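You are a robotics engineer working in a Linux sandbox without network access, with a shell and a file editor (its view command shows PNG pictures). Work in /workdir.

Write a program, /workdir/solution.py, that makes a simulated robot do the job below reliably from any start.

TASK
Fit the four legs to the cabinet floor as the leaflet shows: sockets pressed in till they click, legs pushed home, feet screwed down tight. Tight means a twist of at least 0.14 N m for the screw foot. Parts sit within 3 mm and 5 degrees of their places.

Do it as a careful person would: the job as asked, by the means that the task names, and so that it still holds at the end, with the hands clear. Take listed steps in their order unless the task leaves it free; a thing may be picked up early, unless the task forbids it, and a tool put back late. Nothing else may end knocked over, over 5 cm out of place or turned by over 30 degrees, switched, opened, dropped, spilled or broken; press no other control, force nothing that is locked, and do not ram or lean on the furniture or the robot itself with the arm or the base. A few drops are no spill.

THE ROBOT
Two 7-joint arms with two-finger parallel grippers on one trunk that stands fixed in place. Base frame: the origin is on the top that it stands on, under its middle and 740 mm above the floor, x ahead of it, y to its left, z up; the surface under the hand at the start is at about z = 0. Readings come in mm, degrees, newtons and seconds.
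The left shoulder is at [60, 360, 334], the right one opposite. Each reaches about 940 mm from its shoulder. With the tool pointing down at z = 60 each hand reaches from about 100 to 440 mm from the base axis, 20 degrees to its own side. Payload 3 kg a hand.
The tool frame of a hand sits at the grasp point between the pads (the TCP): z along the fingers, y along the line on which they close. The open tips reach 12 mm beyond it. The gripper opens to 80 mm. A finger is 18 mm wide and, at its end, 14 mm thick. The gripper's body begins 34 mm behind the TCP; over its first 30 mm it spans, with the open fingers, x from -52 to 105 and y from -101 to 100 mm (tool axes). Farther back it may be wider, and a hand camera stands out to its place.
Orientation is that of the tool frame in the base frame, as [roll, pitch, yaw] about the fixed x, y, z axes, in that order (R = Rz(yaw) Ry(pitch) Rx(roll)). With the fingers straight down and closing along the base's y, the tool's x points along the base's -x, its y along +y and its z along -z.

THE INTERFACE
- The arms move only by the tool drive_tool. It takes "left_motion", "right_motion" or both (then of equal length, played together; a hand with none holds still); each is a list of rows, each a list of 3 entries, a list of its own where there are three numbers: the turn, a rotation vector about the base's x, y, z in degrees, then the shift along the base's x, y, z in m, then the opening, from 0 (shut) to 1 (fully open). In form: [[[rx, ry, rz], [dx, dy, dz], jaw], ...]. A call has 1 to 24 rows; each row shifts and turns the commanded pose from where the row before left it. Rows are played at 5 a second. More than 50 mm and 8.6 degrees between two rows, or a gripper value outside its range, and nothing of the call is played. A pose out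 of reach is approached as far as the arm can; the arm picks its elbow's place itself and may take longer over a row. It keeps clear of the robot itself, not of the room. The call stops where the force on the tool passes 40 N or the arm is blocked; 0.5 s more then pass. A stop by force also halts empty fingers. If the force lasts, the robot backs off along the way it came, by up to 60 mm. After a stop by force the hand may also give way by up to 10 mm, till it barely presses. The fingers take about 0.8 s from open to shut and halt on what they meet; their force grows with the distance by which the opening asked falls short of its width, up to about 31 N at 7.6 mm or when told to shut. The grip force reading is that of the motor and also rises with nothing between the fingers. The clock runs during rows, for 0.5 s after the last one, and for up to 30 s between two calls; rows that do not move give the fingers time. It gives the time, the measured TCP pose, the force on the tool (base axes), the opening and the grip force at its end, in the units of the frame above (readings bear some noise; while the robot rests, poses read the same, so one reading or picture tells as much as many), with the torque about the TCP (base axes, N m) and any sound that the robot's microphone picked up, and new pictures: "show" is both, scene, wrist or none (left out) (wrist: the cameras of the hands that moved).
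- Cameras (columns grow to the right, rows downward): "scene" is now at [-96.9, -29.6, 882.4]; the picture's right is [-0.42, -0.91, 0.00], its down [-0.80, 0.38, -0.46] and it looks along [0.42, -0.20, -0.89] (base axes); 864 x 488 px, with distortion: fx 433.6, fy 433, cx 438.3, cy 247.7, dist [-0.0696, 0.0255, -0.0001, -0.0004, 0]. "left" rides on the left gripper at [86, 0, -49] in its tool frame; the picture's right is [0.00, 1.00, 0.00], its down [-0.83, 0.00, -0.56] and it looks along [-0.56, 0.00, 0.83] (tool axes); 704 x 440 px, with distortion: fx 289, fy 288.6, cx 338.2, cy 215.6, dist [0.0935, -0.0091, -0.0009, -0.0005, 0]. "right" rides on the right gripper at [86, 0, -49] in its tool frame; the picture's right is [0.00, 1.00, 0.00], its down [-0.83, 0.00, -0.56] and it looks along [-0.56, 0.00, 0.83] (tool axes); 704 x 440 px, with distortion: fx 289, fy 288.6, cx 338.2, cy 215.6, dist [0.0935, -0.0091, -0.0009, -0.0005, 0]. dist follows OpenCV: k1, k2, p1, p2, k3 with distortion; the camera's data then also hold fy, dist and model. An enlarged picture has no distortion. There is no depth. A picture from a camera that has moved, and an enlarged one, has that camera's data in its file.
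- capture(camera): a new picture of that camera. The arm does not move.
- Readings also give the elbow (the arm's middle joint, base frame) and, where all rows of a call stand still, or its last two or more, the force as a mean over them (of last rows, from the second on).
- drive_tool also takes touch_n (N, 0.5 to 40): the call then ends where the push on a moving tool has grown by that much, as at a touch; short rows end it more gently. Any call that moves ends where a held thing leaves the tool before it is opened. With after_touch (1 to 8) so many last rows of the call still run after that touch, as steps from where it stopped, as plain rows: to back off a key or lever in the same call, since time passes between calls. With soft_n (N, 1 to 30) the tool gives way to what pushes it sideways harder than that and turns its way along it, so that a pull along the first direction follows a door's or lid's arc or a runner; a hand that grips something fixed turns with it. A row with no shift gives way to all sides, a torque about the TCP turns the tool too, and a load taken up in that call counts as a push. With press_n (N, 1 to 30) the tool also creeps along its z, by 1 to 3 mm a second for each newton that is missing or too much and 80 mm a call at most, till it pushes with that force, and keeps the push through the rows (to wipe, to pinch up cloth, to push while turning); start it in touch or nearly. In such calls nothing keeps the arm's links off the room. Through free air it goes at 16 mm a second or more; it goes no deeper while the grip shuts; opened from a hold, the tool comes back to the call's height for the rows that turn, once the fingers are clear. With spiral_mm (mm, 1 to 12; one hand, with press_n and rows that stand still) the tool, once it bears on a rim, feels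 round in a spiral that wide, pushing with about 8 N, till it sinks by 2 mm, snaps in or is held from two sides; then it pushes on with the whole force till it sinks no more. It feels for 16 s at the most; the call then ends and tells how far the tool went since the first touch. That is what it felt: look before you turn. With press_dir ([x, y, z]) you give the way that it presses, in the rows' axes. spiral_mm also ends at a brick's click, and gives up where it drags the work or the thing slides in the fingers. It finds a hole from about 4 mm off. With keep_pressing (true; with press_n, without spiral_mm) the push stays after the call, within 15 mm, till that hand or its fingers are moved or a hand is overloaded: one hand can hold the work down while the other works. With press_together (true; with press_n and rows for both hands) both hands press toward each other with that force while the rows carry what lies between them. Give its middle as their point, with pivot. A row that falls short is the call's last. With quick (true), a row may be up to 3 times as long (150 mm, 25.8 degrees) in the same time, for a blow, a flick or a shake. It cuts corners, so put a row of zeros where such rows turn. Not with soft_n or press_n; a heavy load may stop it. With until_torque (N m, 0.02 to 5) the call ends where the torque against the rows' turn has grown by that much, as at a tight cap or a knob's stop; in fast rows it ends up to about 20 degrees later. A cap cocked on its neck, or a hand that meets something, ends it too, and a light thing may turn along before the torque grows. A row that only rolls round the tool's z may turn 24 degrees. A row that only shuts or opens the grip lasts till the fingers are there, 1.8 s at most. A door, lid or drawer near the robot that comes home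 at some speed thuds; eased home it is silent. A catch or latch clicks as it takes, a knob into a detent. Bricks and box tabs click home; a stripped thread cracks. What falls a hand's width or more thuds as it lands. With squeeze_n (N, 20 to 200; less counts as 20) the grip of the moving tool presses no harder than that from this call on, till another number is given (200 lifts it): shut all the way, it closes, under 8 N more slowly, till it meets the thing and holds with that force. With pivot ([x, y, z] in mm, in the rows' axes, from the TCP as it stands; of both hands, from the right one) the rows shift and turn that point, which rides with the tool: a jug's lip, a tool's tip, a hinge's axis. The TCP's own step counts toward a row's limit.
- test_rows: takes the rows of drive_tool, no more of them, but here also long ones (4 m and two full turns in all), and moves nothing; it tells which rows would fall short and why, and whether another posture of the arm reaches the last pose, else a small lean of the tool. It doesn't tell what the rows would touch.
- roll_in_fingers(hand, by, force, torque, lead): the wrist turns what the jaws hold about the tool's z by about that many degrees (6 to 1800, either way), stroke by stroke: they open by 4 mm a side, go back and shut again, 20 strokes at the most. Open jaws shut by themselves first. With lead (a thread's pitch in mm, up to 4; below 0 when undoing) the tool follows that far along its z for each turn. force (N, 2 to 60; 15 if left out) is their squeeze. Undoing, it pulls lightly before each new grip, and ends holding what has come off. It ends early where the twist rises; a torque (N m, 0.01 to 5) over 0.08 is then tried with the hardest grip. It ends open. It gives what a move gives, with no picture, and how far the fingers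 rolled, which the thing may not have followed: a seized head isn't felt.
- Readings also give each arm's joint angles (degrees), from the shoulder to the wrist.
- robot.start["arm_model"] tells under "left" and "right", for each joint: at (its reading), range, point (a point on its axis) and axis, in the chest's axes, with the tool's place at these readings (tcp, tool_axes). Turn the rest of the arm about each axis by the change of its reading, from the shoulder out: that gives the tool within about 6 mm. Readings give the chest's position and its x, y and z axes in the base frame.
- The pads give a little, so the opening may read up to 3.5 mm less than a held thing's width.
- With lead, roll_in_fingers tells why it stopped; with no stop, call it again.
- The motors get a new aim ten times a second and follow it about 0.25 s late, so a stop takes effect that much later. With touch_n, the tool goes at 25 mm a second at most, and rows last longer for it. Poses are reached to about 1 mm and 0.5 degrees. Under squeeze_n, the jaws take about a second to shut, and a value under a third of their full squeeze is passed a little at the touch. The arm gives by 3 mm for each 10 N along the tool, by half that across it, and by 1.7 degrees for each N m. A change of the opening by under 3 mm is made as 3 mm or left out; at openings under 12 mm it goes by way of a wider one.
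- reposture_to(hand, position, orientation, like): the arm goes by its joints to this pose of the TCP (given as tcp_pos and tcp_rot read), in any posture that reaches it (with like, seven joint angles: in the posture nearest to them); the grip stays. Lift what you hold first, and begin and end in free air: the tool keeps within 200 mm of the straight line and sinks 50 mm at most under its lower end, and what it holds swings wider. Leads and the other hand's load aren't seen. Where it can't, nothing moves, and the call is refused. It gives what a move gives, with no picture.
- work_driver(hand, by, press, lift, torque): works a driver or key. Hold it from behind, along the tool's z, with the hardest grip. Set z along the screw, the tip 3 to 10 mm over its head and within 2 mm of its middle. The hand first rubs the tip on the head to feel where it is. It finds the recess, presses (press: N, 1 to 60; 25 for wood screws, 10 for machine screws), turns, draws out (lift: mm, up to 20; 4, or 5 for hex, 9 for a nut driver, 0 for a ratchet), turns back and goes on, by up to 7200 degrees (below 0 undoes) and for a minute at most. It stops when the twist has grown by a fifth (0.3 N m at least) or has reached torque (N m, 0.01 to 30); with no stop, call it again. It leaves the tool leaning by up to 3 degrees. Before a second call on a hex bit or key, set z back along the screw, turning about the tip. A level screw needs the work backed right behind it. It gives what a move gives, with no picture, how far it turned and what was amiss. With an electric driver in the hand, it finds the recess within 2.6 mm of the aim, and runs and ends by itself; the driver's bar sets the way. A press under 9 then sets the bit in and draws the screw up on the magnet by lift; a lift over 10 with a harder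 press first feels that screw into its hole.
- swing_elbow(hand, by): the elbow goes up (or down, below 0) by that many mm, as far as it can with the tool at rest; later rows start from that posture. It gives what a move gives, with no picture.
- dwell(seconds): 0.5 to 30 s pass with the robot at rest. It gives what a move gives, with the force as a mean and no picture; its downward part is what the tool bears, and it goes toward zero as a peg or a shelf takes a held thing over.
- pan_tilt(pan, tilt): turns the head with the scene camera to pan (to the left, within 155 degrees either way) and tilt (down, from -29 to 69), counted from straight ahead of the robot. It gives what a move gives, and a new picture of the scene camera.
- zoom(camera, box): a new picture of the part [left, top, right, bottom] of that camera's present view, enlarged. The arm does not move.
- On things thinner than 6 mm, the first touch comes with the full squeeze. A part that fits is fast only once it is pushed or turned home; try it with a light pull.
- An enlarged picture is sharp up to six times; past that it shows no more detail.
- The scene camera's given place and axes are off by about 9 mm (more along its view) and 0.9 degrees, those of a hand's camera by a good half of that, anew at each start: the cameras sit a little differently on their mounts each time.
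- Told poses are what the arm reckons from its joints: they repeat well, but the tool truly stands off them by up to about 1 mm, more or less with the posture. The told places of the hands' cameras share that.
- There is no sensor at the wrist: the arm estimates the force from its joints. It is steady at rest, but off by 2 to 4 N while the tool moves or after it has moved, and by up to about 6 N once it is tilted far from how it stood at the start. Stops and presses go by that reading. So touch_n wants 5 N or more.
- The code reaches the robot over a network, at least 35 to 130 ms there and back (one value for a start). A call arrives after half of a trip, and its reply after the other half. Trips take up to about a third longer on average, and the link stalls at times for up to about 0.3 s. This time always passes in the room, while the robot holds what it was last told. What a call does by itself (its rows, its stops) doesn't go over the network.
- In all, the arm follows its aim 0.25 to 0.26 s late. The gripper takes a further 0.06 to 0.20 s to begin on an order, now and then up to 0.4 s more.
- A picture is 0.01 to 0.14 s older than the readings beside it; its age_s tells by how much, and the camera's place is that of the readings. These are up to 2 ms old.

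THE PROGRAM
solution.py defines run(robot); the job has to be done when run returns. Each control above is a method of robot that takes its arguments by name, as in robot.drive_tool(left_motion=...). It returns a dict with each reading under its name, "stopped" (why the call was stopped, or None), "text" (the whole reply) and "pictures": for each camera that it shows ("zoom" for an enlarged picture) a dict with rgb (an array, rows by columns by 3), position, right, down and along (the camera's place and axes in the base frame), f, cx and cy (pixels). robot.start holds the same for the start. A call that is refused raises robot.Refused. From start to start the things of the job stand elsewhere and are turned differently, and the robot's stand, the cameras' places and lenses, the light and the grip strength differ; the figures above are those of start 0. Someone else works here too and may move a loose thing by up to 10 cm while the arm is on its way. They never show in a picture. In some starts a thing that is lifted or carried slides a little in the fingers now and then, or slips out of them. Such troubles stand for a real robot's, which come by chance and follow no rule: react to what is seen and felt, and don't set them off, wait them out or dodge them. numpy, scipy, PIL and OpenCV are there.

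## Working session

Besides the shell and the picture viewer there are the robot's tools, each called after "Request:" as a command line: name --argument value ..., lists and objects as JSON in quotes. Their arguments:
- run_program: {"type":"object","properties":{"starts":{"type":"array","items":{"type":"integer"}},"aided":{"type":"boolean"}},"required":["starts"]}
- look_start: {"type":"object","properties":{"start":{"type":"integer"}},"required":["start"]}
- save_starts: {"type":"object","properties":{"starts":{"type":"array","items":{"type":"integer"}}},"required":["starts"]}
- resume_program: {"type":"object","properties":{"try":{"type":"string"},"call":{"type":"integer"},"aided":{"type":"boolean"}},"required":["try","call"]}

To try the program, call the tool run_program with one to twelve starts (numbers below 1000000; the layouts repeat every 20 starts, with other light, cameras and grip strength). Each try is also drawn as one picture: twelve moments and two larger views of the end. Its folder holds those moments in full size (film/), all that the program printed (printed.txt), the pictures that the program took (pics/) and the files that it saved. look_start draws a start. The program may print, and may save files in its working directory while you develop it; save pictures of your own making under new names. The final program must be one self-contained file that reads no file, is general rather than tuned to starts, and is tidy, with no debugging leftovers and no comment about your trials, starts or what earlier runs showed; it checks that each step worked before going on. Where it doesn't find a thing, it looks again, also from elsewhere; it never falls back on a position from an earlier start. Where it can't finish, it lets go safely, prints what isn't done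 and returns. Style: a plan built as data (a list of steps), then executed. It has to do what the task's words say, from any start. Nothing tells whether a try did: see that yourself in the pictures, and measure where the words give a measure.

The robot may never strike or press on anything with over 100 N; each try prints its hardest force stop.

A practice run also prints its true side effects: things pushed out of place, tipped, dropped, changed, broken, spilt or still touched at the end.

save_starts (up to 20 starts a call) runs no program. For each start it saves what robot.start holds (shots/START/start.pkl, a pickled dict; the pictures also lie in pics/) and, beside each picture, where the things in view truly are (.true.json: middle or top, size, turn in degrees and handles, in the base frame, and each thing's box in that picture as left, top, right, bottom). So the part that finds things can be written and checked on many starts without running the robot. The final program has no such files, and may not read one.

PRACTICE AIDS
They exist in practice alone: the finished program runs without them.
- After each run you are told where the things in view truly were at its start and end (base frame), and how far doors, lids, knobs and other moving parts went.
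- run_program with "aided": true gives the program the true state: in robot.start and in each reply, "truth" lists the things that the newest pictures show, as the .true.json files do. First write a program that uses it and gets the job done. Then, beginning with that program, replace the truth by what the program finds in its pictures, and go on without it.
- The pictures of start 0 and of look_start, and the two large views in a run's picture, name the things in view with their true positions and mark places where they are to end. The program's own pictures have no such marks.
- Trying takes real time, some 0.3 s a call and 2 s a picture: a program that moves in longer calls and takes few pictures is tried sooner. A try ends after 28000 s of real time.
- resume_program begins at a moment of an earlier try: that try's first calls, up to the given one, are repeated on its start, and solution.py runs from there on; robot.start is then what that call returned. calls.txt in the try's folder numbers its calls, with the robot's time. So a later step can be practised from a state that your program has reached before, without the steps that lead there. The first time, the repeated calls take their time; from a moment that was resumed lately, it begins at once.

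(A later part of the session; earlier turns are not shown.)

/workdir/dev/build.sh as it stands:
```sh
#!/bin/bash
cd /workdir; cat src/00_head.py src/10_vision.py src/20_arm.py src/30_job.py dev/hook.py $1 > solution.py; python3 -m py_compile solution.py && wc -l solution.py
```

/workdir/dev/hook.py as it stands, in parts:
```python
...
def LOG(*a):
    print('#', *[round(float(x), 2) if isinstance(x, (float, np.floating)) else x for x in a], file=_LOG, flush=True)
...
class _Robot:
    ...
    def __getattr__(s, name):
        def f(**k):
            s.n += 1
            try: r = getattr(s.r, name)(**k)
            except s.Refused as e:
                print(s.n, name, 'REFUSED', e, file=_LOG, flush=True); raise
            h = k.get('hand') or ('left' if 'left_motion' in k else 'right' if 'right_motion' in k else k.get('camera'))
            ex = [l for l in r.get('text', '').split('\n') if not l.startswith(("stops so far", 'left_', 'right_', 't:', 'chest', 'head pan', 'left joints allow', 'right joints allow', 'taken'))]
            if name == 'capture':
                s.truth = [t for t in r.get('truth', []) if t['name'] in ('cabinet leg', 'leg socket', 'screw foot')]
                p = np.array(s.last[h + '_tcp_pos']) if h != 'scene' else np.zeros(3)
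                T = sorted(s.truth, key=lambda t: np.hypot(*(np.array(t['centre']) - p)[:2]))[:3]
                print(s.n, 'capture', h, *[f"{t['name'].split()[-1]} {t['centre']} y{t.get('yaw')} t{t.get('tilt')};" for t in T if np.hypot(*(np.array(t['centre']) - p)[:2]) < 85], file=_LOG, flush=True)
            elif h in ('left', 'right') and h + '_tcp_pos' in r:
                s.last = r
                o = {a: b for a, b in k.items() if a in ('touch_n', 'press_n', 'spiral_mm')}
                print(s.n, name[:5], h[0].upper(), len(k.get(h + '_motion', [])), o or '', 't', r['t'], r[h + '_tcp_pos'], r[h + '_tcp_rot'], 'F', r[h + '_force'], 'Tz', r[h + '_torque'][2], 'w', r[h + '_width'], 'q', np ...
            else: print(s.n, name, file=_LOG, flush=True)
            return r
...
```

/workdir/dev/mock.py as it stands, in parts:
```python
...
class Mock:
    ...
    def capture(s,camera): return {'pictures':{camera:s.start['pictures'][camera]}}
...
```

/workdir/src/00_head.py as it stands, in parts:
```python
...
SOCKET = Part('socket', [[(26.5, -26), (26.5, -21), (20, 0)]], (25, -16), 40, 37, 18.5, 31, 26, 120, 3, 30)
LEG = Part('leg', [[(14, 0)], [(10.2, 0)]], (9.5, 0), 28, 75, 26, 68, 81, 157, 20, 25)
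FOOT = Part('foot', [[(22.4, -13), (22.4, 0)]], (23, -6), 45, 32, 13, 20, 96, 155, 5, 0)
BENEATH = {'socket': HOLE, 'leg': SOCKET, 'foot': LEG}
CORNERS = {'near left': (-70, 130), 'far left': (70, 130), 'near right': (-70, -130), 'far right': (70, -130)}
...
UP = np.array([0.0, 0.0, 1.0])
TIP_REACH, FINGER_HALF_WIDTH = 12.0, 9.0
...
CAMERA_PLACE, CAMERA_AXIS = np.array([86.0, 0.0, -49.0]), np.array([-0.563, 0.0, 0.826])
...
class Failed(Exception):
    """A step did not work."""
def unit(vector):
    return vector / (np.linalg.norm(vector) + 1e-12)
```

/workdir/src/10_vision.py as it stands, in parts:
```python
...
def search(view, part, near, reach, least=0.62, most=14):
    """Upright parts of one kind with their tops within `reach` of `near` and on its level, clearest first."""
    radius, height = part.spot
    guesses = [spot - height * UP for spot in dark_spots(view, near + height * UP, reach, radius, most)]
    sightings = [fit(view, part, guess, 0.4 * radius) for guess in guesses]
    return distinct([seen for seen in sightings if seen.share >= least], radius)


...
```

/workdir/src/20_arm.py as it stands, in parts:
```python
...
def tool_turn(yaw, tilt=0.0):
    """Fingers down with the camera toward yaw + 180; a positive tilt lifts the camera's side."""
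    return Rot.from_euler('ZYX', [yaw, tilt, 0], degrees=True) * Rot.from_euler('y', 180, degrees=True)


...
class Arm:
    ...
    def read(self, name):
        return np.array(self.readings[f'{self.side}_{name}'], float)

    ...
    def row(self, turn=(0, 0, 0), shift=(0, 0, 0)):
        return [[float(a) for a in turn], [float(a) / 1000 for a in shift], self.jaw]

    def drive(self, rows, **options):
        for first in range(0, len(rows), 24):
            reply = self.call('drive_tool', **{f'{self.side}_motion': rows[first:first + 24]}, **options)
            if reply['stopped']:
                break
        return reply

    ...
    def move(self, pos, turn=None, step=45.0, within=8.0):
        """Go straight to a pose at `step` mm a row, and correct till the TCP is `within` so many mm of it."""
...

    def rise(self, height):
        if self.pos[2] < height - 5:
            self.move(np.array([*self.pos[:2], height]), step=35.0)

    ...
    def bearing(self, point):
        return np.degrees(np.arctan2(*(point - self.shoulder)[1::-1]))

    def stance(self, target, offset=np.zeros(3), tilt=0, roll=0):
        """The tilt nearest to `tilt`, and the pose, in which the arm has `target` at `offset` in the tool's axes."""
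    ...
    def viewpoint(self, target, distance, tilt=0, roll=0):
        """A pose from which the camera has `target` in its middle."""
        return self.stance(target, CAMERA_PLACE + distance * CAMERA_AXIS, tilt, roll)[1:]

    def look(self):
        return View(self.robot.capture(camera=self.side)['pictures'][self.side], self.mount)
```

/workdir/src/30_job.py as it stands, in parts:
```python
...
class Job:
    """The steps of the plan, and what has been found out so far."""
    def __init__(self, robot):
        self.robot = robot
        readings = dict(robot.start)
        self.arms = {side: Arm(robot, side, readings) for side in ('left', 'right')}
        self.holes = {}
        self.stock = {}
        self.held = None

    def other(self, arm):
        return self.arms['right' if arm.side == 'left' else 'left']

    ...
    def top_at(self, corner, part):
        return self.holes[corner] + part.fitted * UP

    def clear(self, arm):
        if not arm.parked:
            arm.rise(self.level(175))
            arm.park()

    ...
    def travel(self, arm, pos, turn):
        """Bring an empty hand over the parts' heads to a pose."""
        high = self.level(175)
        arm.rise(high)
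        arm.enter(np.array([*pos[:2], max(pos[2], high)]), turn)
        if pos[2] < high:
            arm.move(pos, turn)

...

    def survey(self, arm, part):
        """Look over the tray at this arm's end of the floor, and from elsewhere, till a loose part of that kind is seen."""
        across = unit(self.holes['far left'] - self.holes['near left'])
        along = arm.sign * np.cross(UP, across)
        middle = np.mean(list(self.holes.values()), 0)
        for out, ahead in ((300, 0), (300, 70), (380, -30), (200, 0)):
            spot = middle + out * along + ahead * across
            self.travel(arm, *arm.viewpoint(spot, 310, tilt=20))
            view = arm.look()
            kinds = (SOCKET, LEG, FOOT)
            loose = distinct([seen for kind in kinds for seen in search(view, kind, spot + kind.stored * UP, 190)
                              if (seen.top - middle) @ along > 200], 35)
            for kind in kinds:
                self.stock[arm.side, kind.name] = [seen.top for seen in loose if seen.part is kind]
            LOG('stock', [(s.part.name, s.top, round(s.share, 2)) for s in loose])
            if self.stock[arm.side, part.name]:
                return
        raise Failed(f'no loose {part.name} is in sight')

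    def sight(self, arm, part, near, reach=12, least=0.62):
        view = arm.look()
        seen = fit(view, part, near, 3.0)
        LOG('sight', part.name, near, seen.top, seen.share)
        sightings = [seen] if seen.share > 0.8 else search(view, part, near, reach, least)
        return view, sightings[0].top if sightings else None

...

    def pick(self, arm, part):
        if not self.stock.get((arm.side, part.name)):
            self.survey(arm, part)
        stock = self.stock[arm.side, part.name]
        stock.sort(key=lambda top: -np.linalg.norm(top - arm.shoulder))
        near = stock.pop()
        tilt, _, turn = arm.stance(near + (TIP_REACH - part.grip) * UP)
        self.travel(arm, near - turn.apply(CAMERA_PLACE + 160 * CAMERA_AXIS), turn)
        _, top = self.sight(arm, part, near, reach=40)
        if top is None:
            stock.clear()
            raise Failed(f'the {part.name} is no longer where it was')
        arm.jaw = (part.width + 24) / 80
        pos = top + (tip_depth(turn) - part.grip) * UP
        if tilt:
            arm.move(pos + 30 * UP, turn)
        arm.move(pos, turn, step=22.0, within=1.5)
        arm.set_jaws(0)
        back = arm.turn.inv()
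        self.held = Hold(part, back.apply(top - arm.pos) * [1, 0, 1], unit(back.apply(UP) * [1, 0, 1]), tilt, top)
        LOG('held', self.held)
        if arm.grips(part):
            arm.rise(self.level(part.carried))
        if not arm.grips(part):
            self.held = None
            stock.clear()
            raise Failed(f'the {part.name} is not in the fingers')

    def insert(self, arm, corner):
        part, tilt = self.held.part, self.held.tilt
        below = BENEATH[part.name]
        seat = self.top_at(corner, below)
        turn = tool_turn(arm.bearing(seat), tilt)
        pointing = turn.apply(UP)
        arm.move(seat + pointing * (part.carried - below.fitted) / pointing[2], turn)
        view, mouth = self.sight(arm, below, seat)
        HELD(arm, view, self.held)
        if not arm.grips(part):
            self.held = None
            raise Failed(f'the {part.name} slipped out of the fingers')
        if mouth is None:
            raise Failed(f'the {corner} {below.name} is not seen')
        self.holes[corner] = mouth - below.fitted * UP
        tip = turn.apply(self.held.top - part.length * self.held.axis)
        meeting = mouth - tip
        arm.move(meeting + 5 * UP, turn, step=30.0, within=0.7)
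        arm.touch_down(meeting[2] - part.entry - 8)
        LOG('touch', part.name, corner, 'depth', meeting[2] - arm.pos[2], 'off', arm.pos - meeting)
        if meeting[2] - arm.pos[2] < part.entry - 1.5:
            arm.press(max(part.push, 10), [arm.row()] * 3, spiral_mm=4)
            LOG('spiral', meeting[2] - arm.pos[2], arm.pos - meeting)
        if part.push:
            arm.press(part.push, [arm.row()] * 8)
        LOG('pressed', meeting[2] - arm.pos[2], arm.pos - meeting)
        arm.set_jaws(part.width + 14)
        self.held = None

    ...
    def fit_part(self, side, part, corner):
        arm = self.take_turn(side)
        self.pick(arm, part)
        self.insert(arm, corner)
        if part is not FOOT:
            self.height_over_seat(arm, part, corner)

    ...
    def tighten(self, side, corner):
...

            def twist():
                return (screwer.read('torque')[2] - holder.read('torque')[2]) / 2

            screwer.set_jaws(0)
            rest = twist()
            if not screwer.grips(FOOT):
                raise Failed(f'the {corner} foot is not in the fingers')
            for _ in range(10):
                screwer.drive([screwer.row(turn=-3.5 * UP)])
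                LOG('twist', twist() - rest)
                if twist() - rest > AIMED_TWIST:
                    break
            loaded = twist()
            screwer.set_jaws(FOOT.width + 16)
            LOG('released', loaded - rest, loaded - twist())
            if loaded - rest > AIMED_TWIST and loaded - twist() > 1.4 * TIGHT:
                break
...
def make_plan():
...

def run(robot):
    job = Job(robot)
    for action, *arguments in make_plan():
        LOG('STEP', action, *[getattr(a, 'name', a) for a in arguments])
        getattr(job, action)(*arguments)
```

```bash
cd /workdir && python3 - <<'E'
p='src/20_arm.py'; s=open(p).read()
s=s.replace('''    def rise(self, height):''','''    def reaches(self, poses):
        """Whether the arm can go straight through these poses, one after the other."""
        poses = [(self.pos, self.turn)] + poses
        rows = [self.row((turn * old_turn.inv()).as_rotvec(degrees=True), pos - old_pos)
                for (old_pos, old_turn), (pos, turn) in zip(poses, poses[1:])]
        return 'fall short' not in self.robot.test_rows(**{f'{self.side}_motion': rows})['text']

    def rise(self, height):''')
open(p,'w').write(s)

p='src/30_job.py'; s=open(p).read()
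a=s.index("    def survey(self"); b=s.index("    def sight(self")
s=s[:a]+'''    def survey(self, arm, out, ahead):
        """Look over the tray at this arm's end of the floor, and note the loose parts, the nearest last."""
        across = unit(self.holes['far left'] - self.holes['near left'])
        along = arm.sign * np.cross(UP, across)
        middle = np.mean(list(self.holes.values()), 0)
        spot = middle + out * along + ahead * across
        self.travel(arm, *arm.viewpoint(spot, 310, tilt=20))
        view = arm.look()
        loose = [seen for kind in PARTS for seen in search(view, kind, spot + kind.stored * UP, 190)
                 if (seen.top - middle) @ along > 200]
        loose = [seen for seen in loose if all(seen.share > rival.share - 0.12 for rival in loose
                                               if np.linalg.norm((seen.top - rival.top)[:2]) < 35)]
        loose.sort(key=lambda seen: -np.linalg.norm(seen.top - arm.shoulder))
        LOG('stock', *[f'{s.part.name} {s.top[:2]} {s.share:.2f}' for s in loose])
        self.stock[arm.side] = {kind.name: [seen.top for seen in loose if seen.part is kind] for kind in PARTS}

    def whereabouts(self, arm, part):
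        """Places where a loose part of that kind may stand: as last seen, then from one new look after another."""
        for lookout in (None, (300, 0), (300, 70), (380, -30), (200, 0)):
            if lookout:
                self.survey(arm, *lookout)
            while self.stock[arm.side][part.name]:
                yield self.stock[arm.side][part.name].pop()

'''+s[b:]
s=s.replace("        self.stock = {}\n","        self.stock = {side: {part.name: [] for part in PARTS} for side in self.arms}\n")
a=s.index("    def pick(self"); b=s.index("        arm.jaw = (part.width + 24) / 80")
s=s[:a]+'''    def pick(self, arm, part):
        for near in self.whereabouts(arm, part):
            tilt, _, turn = arm.stance(near + (TIP_REACH - part.grip) * UP)
            self.travel(arm, near - turn.apply(CAMERA_PLACE + 160 * CAMERA_AXIS), turn)
            _, top = self.sight(arm, part, near, reach=20)
            if top is not None:
                break
        else:
            raise Failed(f'no loose {part.name} is in sight')
'''+s[b:]
s=s.replace("""            self.held = None
            stock.clear()
            raise Failed(f'the {part.name} is not in the fingers')""","""            self.held = None
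            raise Failed(f'the {part.name} is not in the fingers')""")
s=s.replace("        LOG('held', self.held)\n","")
s=s.replace("""        turn = tool_turn(arm.bearing(seat), tilt)
        pointing = turn.apply(UP)
        arm.move(seat + pointing * (part.carried - below.fitted) / pointing[2], turn)
""","""        for roll in (0, -60, -90, 60):
            turn = tool_turn(arm.bearing(seat) + roll * arm.sign, tilt)
            pointing = turn.apply(UP)
            over = seat + pointing * (part.carried - below.fitted) / pointing[2]
            if arm.reaches([(over, turn), (self.top_at(corner, part) - 15 * UP, turn)]):
                break
        else:
            raise Failed(f'the {arm.side} arm cannot reach the {corner} corner')
        arm.move(over, turn)
""")
s=s.replace("""        self.pick(arm, part)
        self.insert""","""        if not self.held:
            self.pick(arm, part)
        self.insert""")
s=s.replace("""            for _ in range(10):
                screwer.drive([screwer.row(turn=-3.5 * UP)])""","""            for _ in range(14):
                screwer.drive([screwer.row(turn=-2.5 * UP)])""")
s=s[:s.index("def run(robot)")]+'''def run(robot):
    job = Job(robot)
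    for action, *arguments in make_plan():
        LOG('STEP', action, *[getattr(a, 'name', a) for a in arguments])
        for attempt in range(2):
            try:
                getattr(job, action)(*arguments)
                break
            except Failed as trouble:
                LOG('FAILED', trouble)
                print(trouble)
                robot.capture(camera='scene')
                if action == 'tighten':
                    return
        else:
            return

'''
open(p,'w').write(s)
p='src/00_head.py'; s=open(p).read()
s=s.replace("BENEATH =","PARTS = (SOCKET, LEG, FOOT)\nBENEATH =")
open(p,'w').write(s)
p='dev/hook.py'; s=open(p).read()
s=s.replace("            if name == 'capture':\n","""            if name == 'test_rows': print(s.n, name, r['text'][:100], file=_LOG, flush=True)
            elif name == 'capture':
                with open('caps.pkl', 'ab') as f: __import__('pickle').dump(dict(n=s.n, side=h, pos=r['pictures'][h]['position'], truth=r.get('truth')), f)
""")
open(p,'w').write(s)
E
dev/build.sh; nproc
```

```text
722 solution.py
2
```

Request:
run_program --starts '[0,2,3,5,7,8,9,10,11,12,13,14]' --aided true

```text
start 0: the program ran to its end; ended at 165 s after 130 calls; force stops 0; side effects: legs leg1 on the floor; picture: runs/018_start0/film.png
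truly, at the start (base frame, mm): cabinet leg middle [426.0, 124.0, 62.0], turned -90.0 degrees; cabinet leg middle [426.0, 29.0, 62.0], turned -90.0 degrees; cabinet leg middle [426.0, -481.0, 62.0], turned -90.0 degrees; cabinet leg middle [426.0, -576.0, 62.0], turned -90.0 degrees; leg socket middle [216.0, 124.0, 44.0], turned -90.0 degrees; screw foot middle [321.0, 124.0, 35.0], turned -90.0 degrees; leg socket middle [216.0, 29.0, 44.0], turned -90.0 degrees; screw foot middle [321.0, 29.0, 35.0], turned -90.0 degrees; screw foot middle [321.0, -481.0, 35.0], turned -90.0 degrees; leg socket middle [216.0, -576.0, 44.0], turned -90.0 degrees; screw foot middle [321.0, -576.0, 35.0], turned -90.0 degrees; carton leaflet middle [626.0, -55.0, 133.0], turned 90.0 degrees; legs leaflet middle [589.0, -570.0, 133.0], turned -90.0 degrees; cabinet floor middle [321.0, -226.0, 22.0], turned -90.0 degrees; legs kit board middle [321.0, -226.0, 18.0], turned -90.0 degrees
truly, at the end (base frame, mm): cabinet leg middle [426.0, 29.0, 62.0], turned -90.0 degrees; cabinet leg middle [426.0, -481.0, 62.0], turned -90.0 degrees; cabinet leg middle [426.0, -576.0, 62.0], turned -90.0 degrees; leg socket middle [251.0, -96.0, 39.0], turned -101.0 degrees; leg socket middle [251.0, -356.0, 39.0], turned -160.0 degrees; screw foot middle [321.0, 29.0, 35.0], turned -90.0 degrees; leg socket middle [391.0, -96.0, 39.0], turned -13.0 degrees; screw foot middle [321.0, -481.0, 35.0], turned -90.0 degrees; leg socket middle [391.0, -356.0, 39.0], turned -35.0 degrees; screw foot middle [321.0, -576.0, 35.0], turned -90.0 degrees; cabinet floor middle [321.0, -226.0, 22.0], turned -90.0 degrees; legs kit board middle [321.0, -226.0, 18.0], turned -90.0 degrees; carton leaflet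 middle [626.0, -55.0, 133.0], turned 90.0 degrees; legs leaflet middle [589.0, -570.0, 133.0], turned -90.0 degrees
truly, parts that move: parts carton back top flap turns from 90 (shut) to 0 (open) degrees: 0 at the start, 0 to 0 on the way, 0 at the end; parts carton left top flap turns from 90 (shut) to 0 (open) degrees: 0 at the start, 0 to 0 on the way, 0 at the end
the left arm was stopped: stopped in row 4 (left hand): the held thing left the tool; the commanded pose is now the measured one
the leg slipped out of the fingers

start 2: the program ran to its end; ended at 767 s after 415 calls; force stops 0; side effects: legs leg2 is still touched; picture: runs/018_start2/film.png
truly, at the start (base frame, mm): cabinet leg middle [426.0, 124.0, 62.0], turned -90.0 degrees; cabinet leg middle [426.0, 29.0, 62.0], turned -90.0 degrees; cabinet leg middle [426.0, -481.0, 62.0], turned -90.0 degrees; cabinet leg middle [426.0, -576.0, 62.0], turned -90.0 degrees; leg socket middle [216.0, 124.0, 44.0], turned -90.0 degrees; screw foot middle [321.0, 124.0, 35.0], turned -90.0 degrees; leg socket middle [216.0, 29.0, 44.0], turned -90.0 degrees; screw foot middle [321.0, 29.0, 35.0], turned -90.0 degrees; screw foot middle [321.0, -481.0, 35.0], turned -90.0 degrees; leg socket middle [216.0, -576.0, 44.0], turned -90.0 degrees; screw foot middle [321.0, -576.0, 35.0], turned -90.0 degrees; carton leaflet middle [626.0, -55.0, 133.0], turned 90.0 degrees; legs leaflet middle [597.0, -532.0, 133.0], turned -91.0 degrees; cabinet floor middle [321.0, -226.0, 22.0], turned -90.0 degrees; legs kit board middle [321.0, -226.0, 18.0], turned -90.0 degrees; parts carton back top flap middle [836.0, 30.0, 12.0], turned to 0.0 degrees (shut 90.0, open 0.0)
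truly, at the end (base frame, mm): cabinet leg middle [251.0, -96.0, 75.0], turned 3.0 degrees; cabinet leg middle [252.0, -357.0, 75.0], turned 123.0 degrees; cabinet leg middle [391.0, -96.0, 75.0], turned 92.0 degrees; cabinet leg middle [392.0, -356.0, 75.0], turned 68.0 degrees; leg socket middle [251.0, -96.0, 39.0], turned -102.0 degrees; screw foot middle [251.0, -96.0, 111.0], turned 11.0 degrees; leg socket middle [252.0, -356.0, 39.0], turned -160.0 degrees; screw foot middle [252.0, -357.0, 111.0], turned 151.0 degrees; leg socket middle [391.0, -96.0, 39.0], turned -14.0 degrees; screw foot middle [391.0, -96.0, 111.0], turned 103.0 degrees; leg socket middle [392.0, -356.0, 39.0], turned -36.0 degrees; screw foot middle [392.0, -356.0, 111.0], turned 96.0 degrees; cabinet floor middle [321.0, -226.0, 22.0], turned -90.0 degrees; legs kit board middle [321.0, -226.0, 18.0], turned -90.0 degrees; legs leaflet middle [597.0, -532.0, 133.0], turned -91.0 degrees
truly, parts that move: parts carton back top flap turns from 90 (shut) to 0 (open) degrees: 0 at the start, 0 to 0 on the way, 0 at the end; parts carton left top flap turns from 90 (shut) to 0 (open) degrees: 0 at the start, 0 to 0 on the way, 0 at the end
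the left arm finds no way to [ 251. -318.  230.]: it found no way there; nothing moved

start 3: the program ran to its end; ended at 246 s after 181 calls; force stops 0; side effects: none; picture: runs/018_start3/film.png
truly, at the start (base frame, mm): cabinet leg middle [426.0, 124.0, 62.0], turned -90.0 degrees; cabinet leg middle [426.0, 29.0, 62.0], turned -90.0 degrees; cabinet leg middle [426.0, -481.0, 62.0], turned -90.0 degrees; cabinet leg middle [426.0, -576.0, 62.0], turned -90.0 degrees; leg socket middle [216.0, 124.0, 44.0], turned -90.0 degrees; screw foot middle [321.0, 124.0, 35.0], turned -90.0 degrees; leg socket middle [216.0, 29.0, 44.0], turned -90.0 degrees; screw foot middle [321.0, 29.0, 35.0], turned -90.0 degrees; screw foot middle [321.0, -481.0, 35.0], turned -90.0 degrees; screw foot middle [321.0, -576.0, 35.0], turned -90.0 degrees; carton leaflet middle [626.0, -55.0, 133.0], turned 90.0 degrees; legs leaflet middle [604.0, -526.0, 133.0], turned -90.0 degrees; cabinet floor middle [321.0, -226.0, 22.0], turned -90.0 degrees; legs kit board middle [321.0, -226.0, 18.0], turned -90.0 degrees; parts carton back top flap middle [836.0, 30.0, 12.0], turned to 0.0 degrees (shut 90.0, open 0.0); parts carton left top flap middle [840.0, -175.0, 9.0], turned to 0.0 degrees (shut 90.0, open 0.0)
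truly, at the end (base frame, mm): cabinet leg middle [251.0, -97.0, 75.0], turned -124.0 degrees; cabinet leg middle [251.0, -357.0, 75.0], turned 177.0 degrees; cabinet leg middle [391.0, -97.0, 75.0], turned -34.0 degrees; cabinet leg middle [426.0, -575.0, 62.0], turned -82.0 degrees; leg socket middle [251.0, -97.0, 39.0], turned -101.0 degrees; screw foot middle [321.0, 124.0, 35.0], turned -90.0 degrees; leg socket middle [251.0, -357.0, 39.0], turned -160.0 degrees; screw foot middle [321.0, 29.0, 35.0], turned -90.0 degrees; leg socket middle [391.0, -97.0, 39.0], turned -13.0 degrees; screw foot middle [321.0, -481.0, 35.0], turned -90.0 degrees; leg socket middle [391.0, -357.0, 39.0], turned -35.0 degrees; screw foot middle [321.0, -576.0, 35.0], turned -90.0 degrees; cabinet floor middle [321.0, -227.0, 22.0], turned -90.0 degrees; legs kit board middle [321.0, -226.0, 18.0], turned -90.0 degrees; legs leaflet middle [604.0, -526.0, 133.0], turned -90.0 degrees; carton leaflet middle [626.0, -55.0, 133.0], turned 90.0 degrees
truly, parts that move: parts carton back top flap turns from 90 (shut) to 0 (open) degrees: 0 at the start, 0 to 0 on the way, 0 at the end; parts carton left top flap turns from 90 (shut) to 0 (open) degrees: 0 at the start, 0 to 0 on the way, 0 at the end
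the right arm was stopped: stopped in row 4 (right hand): the held thing left the tool; the commanded pose is now the measured one
the leg slipped out of the fingers

start 5: the program ran to its end; ended at 752 s after 407 calls; force stops 2, the hardest at 48 N; side effects: legs foot4 is still touched; picture: runs/018_start5/film.png
truly, at the start (base frame, mm): cabinet leg middle [426.0, 124.0, 62.0], turned -90.0 degrees; cabinet leg middle [426.0, 29.0, 62.0], turned -90.0 degrees; cabinet leg middle [426.0, -481.0, 62.0], turned -90.0 degrees; cabinet leg middle [426.0, -576.0, 62.0], turned -90.0 degrees; leg socket middle [216.0, 124.0, 44.0], turned -90.0 degrees; screw foot middle [321.0, 124.0, 35.0], turned -90.0 degrees; leg socket middle [216.0, 29.0, 44.0], turned -90.0 degrees; screw foot middle [321.0, 29.0, 35.0], turned -90.0 degrees; screw foot middle [321.0, -481.0, 35.0], turned -90.0 degrees; screw foot middle [321.0, -576.0, 35.0], turned -90.0 degrees; carton leaflet middle [626.0, -55.0, 133.0], turned 90.0 degrees; legs leaflet middle [613.0, -551.0, 133.0], turned -90.0 degrees; cabinet floor middle [321.0, -226.0, 22.0], turned -90.0 degrees; legs kit board middle [321.0, -226.0, 18.0], turned -90.0 degrees; parts carton back top flap middle [836.0, 30.0, 12.0], turned to 0.0 degrees (shut 90.0, open 0.0); parts carton front top flap middle [836.0, -140.0, 2.0], turned to 0.0 degrees (shut 90.0, open 0.0)
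truly, at the end (base frame, mm): cabinet leg middle [252.0, -97.0, 75.0], turned -1.0 degrees; cabinet leg middle [252.0, -357.0, 75.0], turned -57.0 degrees; cabinet leg middle [391.0, -97.0, 75.0], turned 92.0 degrees; cabinet leg middle [327.0, -423.0, 58.0], turned 152.0 degrees; leg socket middle [252.0, -97.0, 39.0], turned -101.0 degrees; screw foot middle [252.0, -97.0, 111.0], turned 15.0 degrees; leg socket middle [252.0, -357.0, 39.0], turned -160.0 degrees; screw foot middle [252.0, -357.0, 111.0], turned -29.0 degrees; leg socket middle [392.0, -97.0, 39.0], turned -10.0 degrees; screw foot middle [391.0, -97.0, 111.0], turned 95.0 degrees; leg socket middle [344.0, -391.0, 58.0], turned -26.0 degrees; screw foot middle [311.0, -456.0, 59.0], turned 153.0 degrees; cabinet floor middle [322.0, -227.0, 22.0], turned -90.0 degrees; legs kit board middle [321.0, -226.0, 18.0], turned -90.0 degrees; legs leaflet middle [613.0, -551.0, 133.0], turned -90.0 degrees
truly, parts that move: parts carton back top flap turns from 90 (shut) to 0 (open) degrees: 0 at the start, 0 to 0 on the way, 0 at the end; parts carton front top flap turns from 90 (shut) to 0 (open) degrees: 0 at the start, 0 to 0 on the way, 0 at the end; parts carton left top flap turns from 90 (shut) to 0 (open) degrees: 0 at the start, 0 to 0 on the way, 0 at the end
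the right arm was stopped: stopped in row 11 (right hand): the force on the tool passed its limit at 47 N (the readings are from after the stop); the commanded pose is now the measured one

start 7: the program ran to its end; ended at 737 s after 410 calls; force stops 0; side effects: legs leg2 is still touched; picture: runs/018_start7/film.png
truly, at the start (base frame, mm): cabinet leg middle [426.0, 124.0, 62.0], turned -90.0 degrees; cabinet leg middle [426.0, 29.0, 62.0], turned -90.0 degrees; cabinet leg middle [426.0, -481.0, 62.0], turned -90.0 degrees; cabinet leg middle [426.0, -576.0, 62.0], turned -90.0 degrees; leg socket middle [216.0, 124.0, 44.0], turned -90.0 degrees; screw foot middle [321.0, 124.0, 35.0], turned -90.0 degrees; leg socket middle [216.0, 29.0, 44.0], turned -90.0 degrees; screw foot middle [321.0, 29.0, 35.0], turned -90.0 degrees; screw foot middle [321.0, -481.0, 35.0], turned -90.0 degrees; screw foot middle [321.0, -576.0, 35.0], turned -90.0 degrees; carton leaflet middle [626.0, -55.0, 133.0], turned 90.0 degrees; legs leaflet middle [594.0, -523.0, 133.0], turned -90.0 degrees; parts carton back top flap middle [836.0, 30.0, 12.0], turned to 0.0 degrees (shut 90.0, open 0.0); parts carton front top flap middle [836.0, -140.0, 2.0], turned to 0.0 degrees (shut 90.0, open 0.0); parts carton left top flap middle [840.0, -175.0, 9.0], turned to 0.0 degrees (shut 90.0, open 0.0); parts carton back wall middle [930.0, 30.0, 12.0], turned to 178.0 degrees (shut 90.0, open 0.0)
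truly, at the end (base frame, mm): cabinet leg middle [251.0, -97.0, 75.0], turned 1.0 degrees; cabinet leg middle [253.0, -357.0, 75.0], turned 118.0 degrees; cabinet leg middle [392.0, -96.0, 75.0], turned 90.0 degrees; cabinet leg middle [392.0, -356.0, 75.0], turned 69.0 degrees; leg socket middle [252.0, -97.0, 39.0], turned -107.0 degrees; screw foot middle [251.0, -97.0, 111.0], turned 15.0 degrees; leg socket middle [252.0, -357.0, 39.0], turned -160.0 degrees; screw foot middle [253.0, -357.0, 111.0], turned 148.0 degrees; leg socket middle [392.0, -97.0, 39.0], turned -8.0 degrees; screw foot middle [392.0, -96.0, 111.0], turned 96.0 degrees; leg socket middle [392.0, -357.0, 39.0], turned -35.0 degrees; screw foot middle [392.0, -356.0, 111.0], turned 98.0 degrees; cabinet floor middle [322.0, -227.0, 22.0], turned -90.0 degrees; legs kit board middle [321.0, -226.0, 18.0], turned -90.0 degrees; legs leaflet middle [594.0, -523.0, 133.0], turned -90.0 degrees
truly, parts that move: parts carton back top flap turns from 90 (shut) to 0 (open) degrees: 0 at the start, 0 to 0 on the way, 0 at the end; parts carton front top flap turns from 90 (shut) to 0 (open) degrees: 0 at the start, 0 to 0 on the way, 0 at the end; parts carton left top flap turns from 90 (shut) to 0 (open) degrees: 0 at the start, 0 to 0 on the way, 0 at the end; parts carton back wall turns from 90 (shut) to 0 (open) degrees: 178 at the start, 178 to 178 on the way, 178 at the end
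the left arm finds no way to [ 253. -320.  231.]: it found no way there; nothing moved

start 8: the program ran to its end; ended at 754 s after 419 calls; force stops 0; side effects: legs leg2 is still touched; picture: runs/018_start8/film.png
truly, at the start (base frame, mm): cabinet leg middle [426.0, 124.0, 62.0], turned -90.0 degrees; cabinet leg middle [426.0, 29.0, 62.0], turned -90.0 degrees; cabinet leg middle [426.0, -481.0, 62.0], turned -90.0 degrees; cabinet leg middle [426.0, -576.0, 62.0], turned -90.0 degrees; leg socket middle [216.0, 124.0, 44.0], turned -90.0 degrees; screw foot middle [321.0, 124.0, 35.0], turned -90.0 degrees; leg socket middle [216.0, 29.0, 44.0], turned -90.0 degrees; screw foot middle [321.0, 29.0, 35.0], turned -90.0 degrees; screw foot middle [321.0, -481.0, 35.0], turned -90.0 degrees; screw foot middle [321.0, -576.0, 35.0], turned -90.0 degrees; carton leaflet middle [626.0, -55.0, 133.0], turned 90.0 degrees; legs leaflet middle [598.0, -571.0, 133.0], turned -91.0 degrees; parts carton back top flap middle [836.0, 30.0, 12.0], turned to 0.0 degrees (shut 90.0, open 0.0); parts carton right top flap middle [840.0, 65.0, 5.0], turned to -0.0 degrees (shut 90.0, open 0.0); parts carton front top flap middle [836.0, -140.0, 2.0], turned to 0.0 degrees (shut 90.0, open 0.0); parts carton left top flap middle [840.0, -175.0, 9.0], turned to 0.0 degrees (shut 90.0, open 0.0)
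truly, at the end (base frame, mm): cabinet leg middle [253.0, -97.0, 75.0], turned -2.0 degrees; cabinet leg middle [253.0, -357.0, 75.0], turned -58.0 degrees; cabinet leg middle [393.0, -96.0, 75.0], turned 89.0 degrees; cabinet leg middle [393.0, -356.0, 75.0], turned 67.0 degrees; leg socket middle [253.0, -96.0, 39.0], turned -101.0 degrees; screw foot middle [253.0, -97.0, 111.0], turned 7.0 degrees; leg socket middle [253.0, -356.0, 39.0], turned -160.0 degrees; screw foot middle [253.0, -357.0, 111.0], turned -28.0 degrees; leg socket middle [393.0, -96.0, 39.0], turned -14.0 degrees; screw foot middle [393.0, -96.0, 111.0], turned 98.0 degrees; leg socket middle [393.0, -356.0, 39.0], turned -36.0 degrees; screw foot middle [393.0, -356.0, 111.0], turned 95.0 degrees; cabinet floor middle [323.0, -226.0, 22.0], turned -90.0 degrees; legs kit board middle [321.0, -226.0, 18.0], turned -90.0 degrees; legs leaflet middle [598.0, -571.0, 133.0], turned -91.0 degrees
truly, parts that move: parts carton back top flap turns from 90 (shut) to 0 (open) degrees: 0 at the start, 0 to 0 on the way, 0 at the end; parts carton right top flap turns from 90 (shut) to 0 (open) degrees: -0 at the start, -0 to -0 on the way, -0 at the end; parts carton front top flap turns from 90 (shut) to 0 (open) degrees: 0 at the start, 0 to 0 on the way, 0 at the end; parts carton left top flap turns from 90 (shut) to 0 (open) degrees: 0 at the start, 0 to 0 on the way, 0 at the end
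the left arm finds no way to [ 253. -318.  231.]: it found no way there; nothing moved

start 9: the program ran to its end; ended at 787 s after 414 calls; force stops 0; side effects: legs leg2 is still touched; picture: runs/018_start9/film.png
truly, at the start (base frame, mm): cabinet leg middle [426.0, 124.0, 62.0], turned -90.0 degrees; cabinet leg middle [426.0, 29.0, 62.0], turned -90.0 degrees; cabinet leg middle [426.0, -481.0, 62.0], turned -90.0 degrees; cabinet leg middle [426.0, -576.0, 62.0], turned -90.0 degrees; leg socket middle [216.0, 124.0, 44.0], turned -90.0 degrees; screw foot middle [321.0, 124.0, 35.0], turned -90.0 degrees; leg socket middle [216.0, 29.0, 44.0], turned -90.0 degrees; screw foot middle [321.0, 29.0, 35.0], turned -90.0 degrees; screw foot middle [321.0, -481.0, 35.0], turned -90.0 degrees; leg socket middle [216.0, -576.0, 44.0], turned -90.0 degrees; screw foot middle [321.0, -576.0, 35.0], turned -90.0 degrees; carton leaflet middle [626.0, -55.0, 133.0], turned 90.0 degrees; legs leaflet middle [596.0, -549.0, 133.0], turned -88.0 degrees; cabinet floor middle [321.0, -226.0, 22.0], turned -90.0 degrees; legs kit board middle [321.0, -226.0, 18.0], turned -90.0 degrees; parts carton front top flap middle [836.0, -140.0, 2.0], turned to 0.0 degrees (shut 90.0, open 0.0)
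truly, at the end (base frame, mm): cabinet leg middle [253.0, -96.0, 75.0], turned -1.0 degrees; cabinet leg middle [253.0, -356.0, 75.0], turned -58.0 degrees; cabinet leg middle [393.0, -97.0, 75.0], turned 92.0 degrees; cabinet leg middle [393.0, -357.0, 75.0], turned 67.0 degrees; leg socket middle [253.0, -96.0, 39.0], turned -102.0 degrees; screw foot middle [253.0, -96.0, 111.0], turned 17.0 degrees; leg socket middle [253.0, -356.0, 39.0], turned -161.0 degrees; screw foot middle [253.0, -356.0, 111.0], turned -31.0 degrees; leg socket middle [393.0, -97.0, 39.0], turned -14.0 degrees; screw foot middle [393.0, -96.0, 111.0], turned 98.0 degrees; leg socket middle [393.0, -357.0, 39.0], turned -37.0 degrees; screw foot middle [393.0, -357.0, 111.0], turned 94.0 degrees; cabinet floor middle [323.0, -227.0, 22.0], turned -90.0 degrees; legs kit board middle [322.0, -226.0, 18.0], turned -90.0 degrees; legs leaflet middle [596.0, -549.0, 133.0], turned -88.0 degrees
truly, parts that move: parts carton front top flap turns from 90 (shut) to 0 (open) degrees: 0 at the start, 0 to 0 on the way, 0 at the end; parts carton back top flap turns from 90 (shut) to 0 (open) degrees: 0 at the start, 0 to 0 on the way, 0 at the end; parts carton left top flap turns from 90 (shut) to 0 (open) degrees: 0 at the start, 0 to 0 on the way, 0 at the end
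the left arm finds no way to [ 255. -318.  231.]: it found no way there; nothing moved

start 10: the program ran to its end; ended at 728 s after 414 calls; force stops 0; side effects: legs leg2 is still touched; picture: runs/018_start10/film.png
truly, at the start (base frame, mm): cabinet leg middle [426.0, 124.0, 62.0], turned -90.0 degrees; cabinet leg middle [426.0, 29.0, 62.0], turned -90.0 degrees; cabinet leg middle [426.0, -481.0, 62.0], turned -90.0 degrees; cabinet leg middle [426.0, -576.0, 62.0], turned -90.0 degrees; leg socket middle [216.0, 124.0, 44.0], turned -90.0 degrees; screw foot middle [321.0, 124.0, 35.0], turned -90.0 degrees; leg socket middle [216.0, 29.0, 44.0], turned -90.0 degrees; screw foot middle [321.0, 29.0, 35.0], turned -90.0 degrees; leg socket middle [216.0, -481.0, 44.0], turned -90.0 degrees; screw foot middle [321.0, -481.0, 35.0], turned -90.0 degrees; leg socket middle [216.0, -576.0, 44.0], turned -90.0 degrees; screw foot middle [321.0, -576.0, 35.0], turned -90.0 degrees; carton leaflet middle [626.0, -55.0, 133.0], turned 90.0 degrees; legs leaflet middle [613.0, -529.0, 133.0], turned -90.0 degrees; parts carton back top flap middle [836.0, 30.0, 12.0], turned to 0.0 degrees (shut 90.0, open 0.0); parts carton right top flap middle [840.0, 65.0, 5.0], turned to -0.0 degrees (shut 90.0, open 0.0)
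truly, at the end (base frame, mm): cabinet leg middle [252.0, -96.0, 75.0], turned 0.0 degrees; cabinet leg middle [252.0, -356.0, 75.0], turned 120.0 degrees; cabinet leg middle [392.0, -96.0, 75.0], turned 92.0 degrees; cabinet leg middle [393.0, -356.0, 75.0], turned 69.0 degrees; leg socket middle [252.0, -96.0, 39.0], turned -101.0 degrees; screw foot middle [252.0, -96.0, 111.0], turned 7.0 degrees; leg socket middle [252.0, -356.0, 39.0], turned -160.0 degrees; screw foot middle [252.0, -356.0, 111.0], turned 144.0 degrees; leg socket middle [392.0, -96.0, 39.0], turned -9.0 degrees; screw foot middle [392.0, -96.0, 111.0], turned 99.0 degrees; leg socket middle [392.0, -356.0, 39.0], turned -35.0 degrees; screw foot middle [393.0, -356.0, 111.0], turned 95.0 degrees; cabinet floor middle [322.0, -226.0, 22.0], turned -90.0 degrees; legs kit board middle [321.0, -226.0, 18.0], turned -90.0 degrees; legs leaflet middle [613.0, -529.0, 133.0], turned -90.0 degrees
truly, parts that move: parts carton back top flap turns from 90 (shut) to 0 (open) degrees: 0 at the start, 0 to 0 on the way, 0 at the end; parts carton right top flap turns from 90 (shut) to 0 (open) degrees: -0 at the start, -0 to -0 on the way, -0 at the end; parts carton left top flap turns from 90 (shut) to 0 (open) degrees: 0 at the start, 0 to 0 on the way, 0 at the end
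the left arm finds no way to [ 252. -318.  230.]: it found no way there; nothing moved

start 11: the program ran to its end; ended at 248 s after 180 calls; force stops 0; side effects: none; picture: runs/018_start11/film.png
truly, at the start (base frame, mm): cabinet leg middle [426.0, 124.0, 62.0], turned -90.0 degrees; cabinet leg middle [426.0, 29.0, 62.0], turned -90.0 degrees; cabinet leg middle [426.0, -481.0, 62.0], turned -90.0 degrees; cabinet leg middle [426.0, -576.0, 62.0], turned -90.0 degrees; leg socket middle [216.0, 124.0, 44.0], turned -90.0 degrees; screw foot middle [321.0, 124.0, 35.0], turned -90.0 degrees; leg socket middle [216.0, 29.0, 44.0], turned -90.0 degrees; screw foot middle [321.0, 29.0, 35.0], turned -90.0 degrees; leg socket middle [216.0, -481.0, 44.0], turned -90.0 degrees; screw foot middle [321.0, -481.0, 35.0], turned -90.0 degrees; leg socket middle [216.0, -576.0, 44.0], turned -90.0 degrees; screw foot middle [321.0, -576.0, 35.0], turned -90.0 degrees; carton leaflet middle [626.0, -55.0, 133.0], turned 90.0 degrees; legs leaflet middle [594.0, -502.0, 133.0], turned -88.0 degrees; cabinet floor middle [321.0, -226.0, 22.0], turned -90.0 degrees; legs kit board middle [321.0, -226.0, 18.0], turned -90.0 degrees
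truly, at the end (base frame, mm): cabinet leg middle [251.0, -96.0, 75.0], turned -124.0 degrees; cabinet leg middle [251.0, -357.0, 75.0], turned 178.0 degrees; cabinet leg middle [391.0, -96.0, 74.0], turned -33.0 degrees; cabinet leg middle [427.0, -577.0, 62.0], turned -86.0 degrees; leg socket middle [251.0, -96.0, 39.0], turned -101.0 degrees; screw foot middle [321.0, 124.0, 35.0], turned -90.0 degrees; leg socket middle [251.0, -357.0, 39.0], turned -160.0 degrees; screw foot middle [321.0, 29.0, 35.0], turned -90.0 degrees; leg socket middle [391.0, -96.0, 38.0], turned -14.0 degrees; screw foot middle [321.0, -481.0, 35.0], turned -90.0 degrees; leg socket middle [391.0, -356.0, 39.0], turned -35.0 degrees; screw foot middle [321.0, -576.0, 35.0], turned -90.0 degrees; cabinet floor middle [321.0, -226.0, 22.0], turned -90.0 degrees; legs kit board middle [321.0, -226.0, 18.0], turned -90.0 degrees; legs leaflet middle [594.0, -502.0, 133.0], turned -88.0 degrees; carton leaflet middle [626.0, -55.0, 133.0], turned 90.0 degrees
truly, parts that move: parts carton back top flap turns from 90 (shut) to 0 (open) degrees: 0 at the start, 0 to 0 on the way, 0 at the end; parts carton left top flap turns from 90 (shut) to 0 (open) degrees: 0 at the start, 0 to 0 on the way, 0 at the end
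the right arm was stopped: stopped in row 4 (right hand): the held thing left the tool; the commanded pose is now the measured one
the leg slipped out of the fingers

start 12: the program ran to its end; ended at 727 s after 420 calls; force stops 0; side effects: legs leg2 is still touched; picture: runs/018_start12/film.png
truly, at the start (base frame, mm): cabinet leg middle [426.0, 124.0, 62.0], turned -90.0 degrees; cabinet leg middle [426.0, 29.0, 62.0], turned -90.0 degrees; cabinet leg middle [426.0, -481.0, 62.0], turned -90.0 degrees; cabinet leg middle [426.0, -576.0, 62.0], turned -90.0 degrees; leg socket middle [216.0, 124.0, 44.0], turned -90.0 degrees; screw foot middle [321.0, 124.0, 35.0], turned -90.0 degrees; leg socket middle [216.0, 29.0, 44.0], turned -90.0 degrees; screw foot middle [321.0, 29.0, 35.0], turned -90.0 degrees; screw foot middle [321.0, -481.0, 35.0], turned -90.0 degrees; leg socket middle [216.0, -576.0, 44.0], turned -90.0 degrees; screw foot middle [321.0, -576.0, 35.0], turned -90.0 degrees; carton leaflet middle [626.0, -55.0, 133.0], turned 90.0 degrees; legs leaflet middle [601.0, -513.0, 133.0], turned -91.0 degrees; cabinet floor middle [321.0, -226.0, 22.0], turned -90.0 degrees; legs kit board middle [321.0, -226.0, 18.0], turned -90.0 degrees; parts carton back top flap middle [836.0, 30.0, 12.0], turned to 0.0 degrees (shut 90.0, open 0.0)
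truly, at the end (base frame, mm): cabinet leg middle [251.0, -97.0, 75.0], turned -2.0 degrees; cabinet leg middle [251.0, -357.0, 75.0], turned 123.0 degrees; cabinet leg middle [391.0, -96.0, 75.0], turned 93.0 degrees; cabinet leg middle [391.0, -356.0, 75.0], turned 66.0 degrees; leg socket middle [251.0, -97.0, 39.0], turned -101.0 degrees; screw foot middle [251.0, -97.0, 111.0], turned 8.0 degrees; leg socket middle [251.0, -357.0, 39.0], turned -161.0 degrees; screw foot middle [251.0, -357.0, 111.0], turned 151.0 degrees; leg socket middle [391.0, -97.0, 39.0], turned -14.0 degrees; screw foot middle [391.0, -96.0, 111.0], turned 99.0 degrees; leg socket middle [391.0, -357.0, 39.0], turned -36.0 degrees; screw foot middle [391.0, -356.0, 111.0], turned 95.0 degrees; cabinet floor middle [321.0, -227.0, 22.0], turned -90.0 degrees; legs kit board middle [321.0, -226.0, 18.0], turned -90.0 degrees; legs leaflet middle [601.0, -513.0, 133.0], turned -91.0 degrees
truly, parts that move: parts carton back top flap turns from 90 (shut) to 0 (open) degrees: 0 at the start, 0 to 0 on the way, 0 at the end; parts carton left top flap turns from 90 (shut) to 0 (open) degrees: 0 at the start, 0 to 0 on the way, 0 at the end
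the left arm finds no way to [ 250. -318.  231.]: it found no way there; nothing moved

start 13: the program ran to its end; ended at 754 s after 419 calls; force stops 0; side effects: legs leg2 is still touched; picture: runs/018_start13/film.png
truly, at the start (base frame, mm): cabinet leg middle [426.0, 124.0, 62.0], turned -90.0 degrees; cabinet leg middle [426.0, 29.0, 62.0], turned -90.0 degrees; cabinet leg middle [426.0, -481.0, 62.0], turned -90.0 degrees; cabinet leg middle [426.0, -576.0, 62.0], turned -90.0 degrees; leg socket middle [216.0, 124.0, 44.0], turned -90.0 degrees; screw foot middle [321.0, 124.0, 35.0], turned -90.0 degrees; leg socket middle [216.0, 29.0, 44.0], turned -90.0 degrees; screw foot middle [321.0, 29.0, 35.0], turned -90.0 degrees; leg socket middle [216.0, -481.0, 44.0], turned -90.0 degrees; screw foot middle [321.0, -481.0, 35.0], turned -90.0 degrees; leg socket middle [216.0, -576.0, 44.0], turned -90.0 degrees; screw foot middle [321.0, -576.0, 35.0], turned -90.0 degrees; carton leaflet middle [626.0, -55.0, 133.0], turned 90.0 degrees; legs leaflet middle [599.0, -561.0, 133.0], turned -88.0 degrees; cabinet floor middle [321.0, -226.0, 22.0], turned -90.0 degrees; legs kit board middle [321.0, -226.0, 18.0], turned -90.0 degrees
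truly, at the end (base frame, mm): cabinet leg middle [251.0, -97.0, 75.0], turned 3.0 degrees; cabinet leg middle [252.0, -357.0, 75.0], turned 118.0 degrees; cabinet leg middle [391.0, -96.0, 75.0], turned 93.0 degrees; cabinet leg middle [393.0, -356.0, 75.0], turned 68.0 degrees; leg socket middle [251.0, -97.0, 39.0], turned -101.0 degrees; screw foot middle [251.0, -97.0, 111.0], turned 17.0 degrees; leg socket middle [252.0, -357.0, 39.0], turned -161.0 degrees; screw foot middle [252.0, -357.0, 111.0], turned 149.0 degrees; leg socket middle [391.0, -96.0, 39.0], turned -14.0 degrees; screw foot middle [391.0, -96.0, 111.0], turned 104.0 degrees; leg socket middle [392.0, -356.0, 39.0], turned -36.0 degrees; screw foot middle [393.0, -356.0, 111.0], turned 96.0 degrees; cabinet floor middle [322.0, -226.0, 22.0], turned -90.0 degrees; legs kit board middle [321.0, -226.0, 18.0], turned -90.0 degrees; legs leaflet middle [599.0, -561.0, 133.0], turned -88.0 degrees
truly, parts that move: parts carton back top flap turns from 90 (shut) to 0 (open) degrees: 0 at the start, 0 to 0 on the way, 0 at the end; parts carton left top flap turns from 90 (shut) to 0 (open) degrees: 0 at the start, 0 to 0 on the way, 0 at the end
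the left arm finds no way to [ 252. -319.  231.]: it found no way there; nothing moved

start 14: the program ran to its end; ended at 739 s after 415 calls; force stops 0; side effects: legs leg2 is still touched; picture: runs/018_start14/film.png
truly, at the start (base frame, mm): cabinet leg middle [426.0, 124.0, 62.0], turned -90.0 degrees; cabinet leg middle [426.0, 29.0, 62.0], turned -90.0 degrees; cabinet leg middle [426.0, -481.0, 62.0], turned -90.0 degrees; cabinet leg middle [426.0, -576.0, 62.0], turned -90.0 degrees; leg socket middle [216.0, 124.0, 44.0], turned -90.0 degrees; screw foot middle [321.0, 124.0, 35.0], turned -90.0 degrees; leg socket middle [216.0, 29.0, 44.0], turned -90.0 degrees; screw foot middle [321.0, 29.0, 35.0], turned -90.0 degrees; screw foot middle [321.0, -481.0, 35.0], turned -90.0 degrees; screw foot middle [321.0, -576.0, 35.0], turned -90.0 degrees; legs leaflet middle [591.0, -568.0, 133.0], turned -90.0 degrees; carton leaflet middle [626.0, -55.0, 133.0], turned 90.0 degrees; cabinet floor middle [321.0, -226.0, 22.0], turned -90.0 degrees; legs kit board middle [321.0, -226.0, 18.0], turned -90.0 degrees; parts carton back top flap middle [836.0, 30.0, 12.0], turned to 0.0 degrees (shut 90.0, open 0.0); label feeder middle [784.0, -405.0, 38.0], turned 90.0 degrees
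truly, at the end (base frame, mm): cabinet leg middle [251.0, -97.0, 75.0], turned 3.0 degrees; cabinet leg middle [252.0, -357.0, 75.0], turned 115.0 degrees; cabinet leg middle [391.0, -97.0, 75.0], turned 91.0 degrees; cabinet leg middle [349.0, -393.0, 48.0], turned 147.0 degrees; leg socket middle [251.0, -97.0, 39.0], turned -102.0 degrees; screw foot middle [251.0, -97.0, 111.0], turned 13.0 degrees; leg socket middle [252.0, -357.0, 39.0], turned -161.0 degrees; screw foot middle [252.0, -357.0, 111.0], turned 143.0 degrees; leg socket middle [391.0, -97.0, 39.0], turned -14.0 degrees; screw foot middle [391.0, -97.0, 111.0], turned 97.0 degrees; leg socket middle [372.0, -366.0, 56.0], turned -49.0 degrees; screw foot middle [325.0, -420.0, 40.0], turned 127.0 degrees; cabinet floor middle [321.0, -227.0, 22.0], turned -90.0 degrees; legs kit board middle [321.0, -226.0, 18.0], turned -90.0 degrees; legs leaflet middle [591.0, -568.0, 133.0], turned -90.0 degrees
truly, parts that move: parts carton back top flap turns from 90 (shut) to 0 (open) degrees: 0 at the start, 0 to 0 on the way, 0 at the end; parts carton left top flap turns from 90 (shut) to 0 (open) degrees: 0 at the start, 0 to 0 on the way, 0 at the end
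the left arm finds no way to [ 251. -319.  230.]: it found no way there; nothing moved
```

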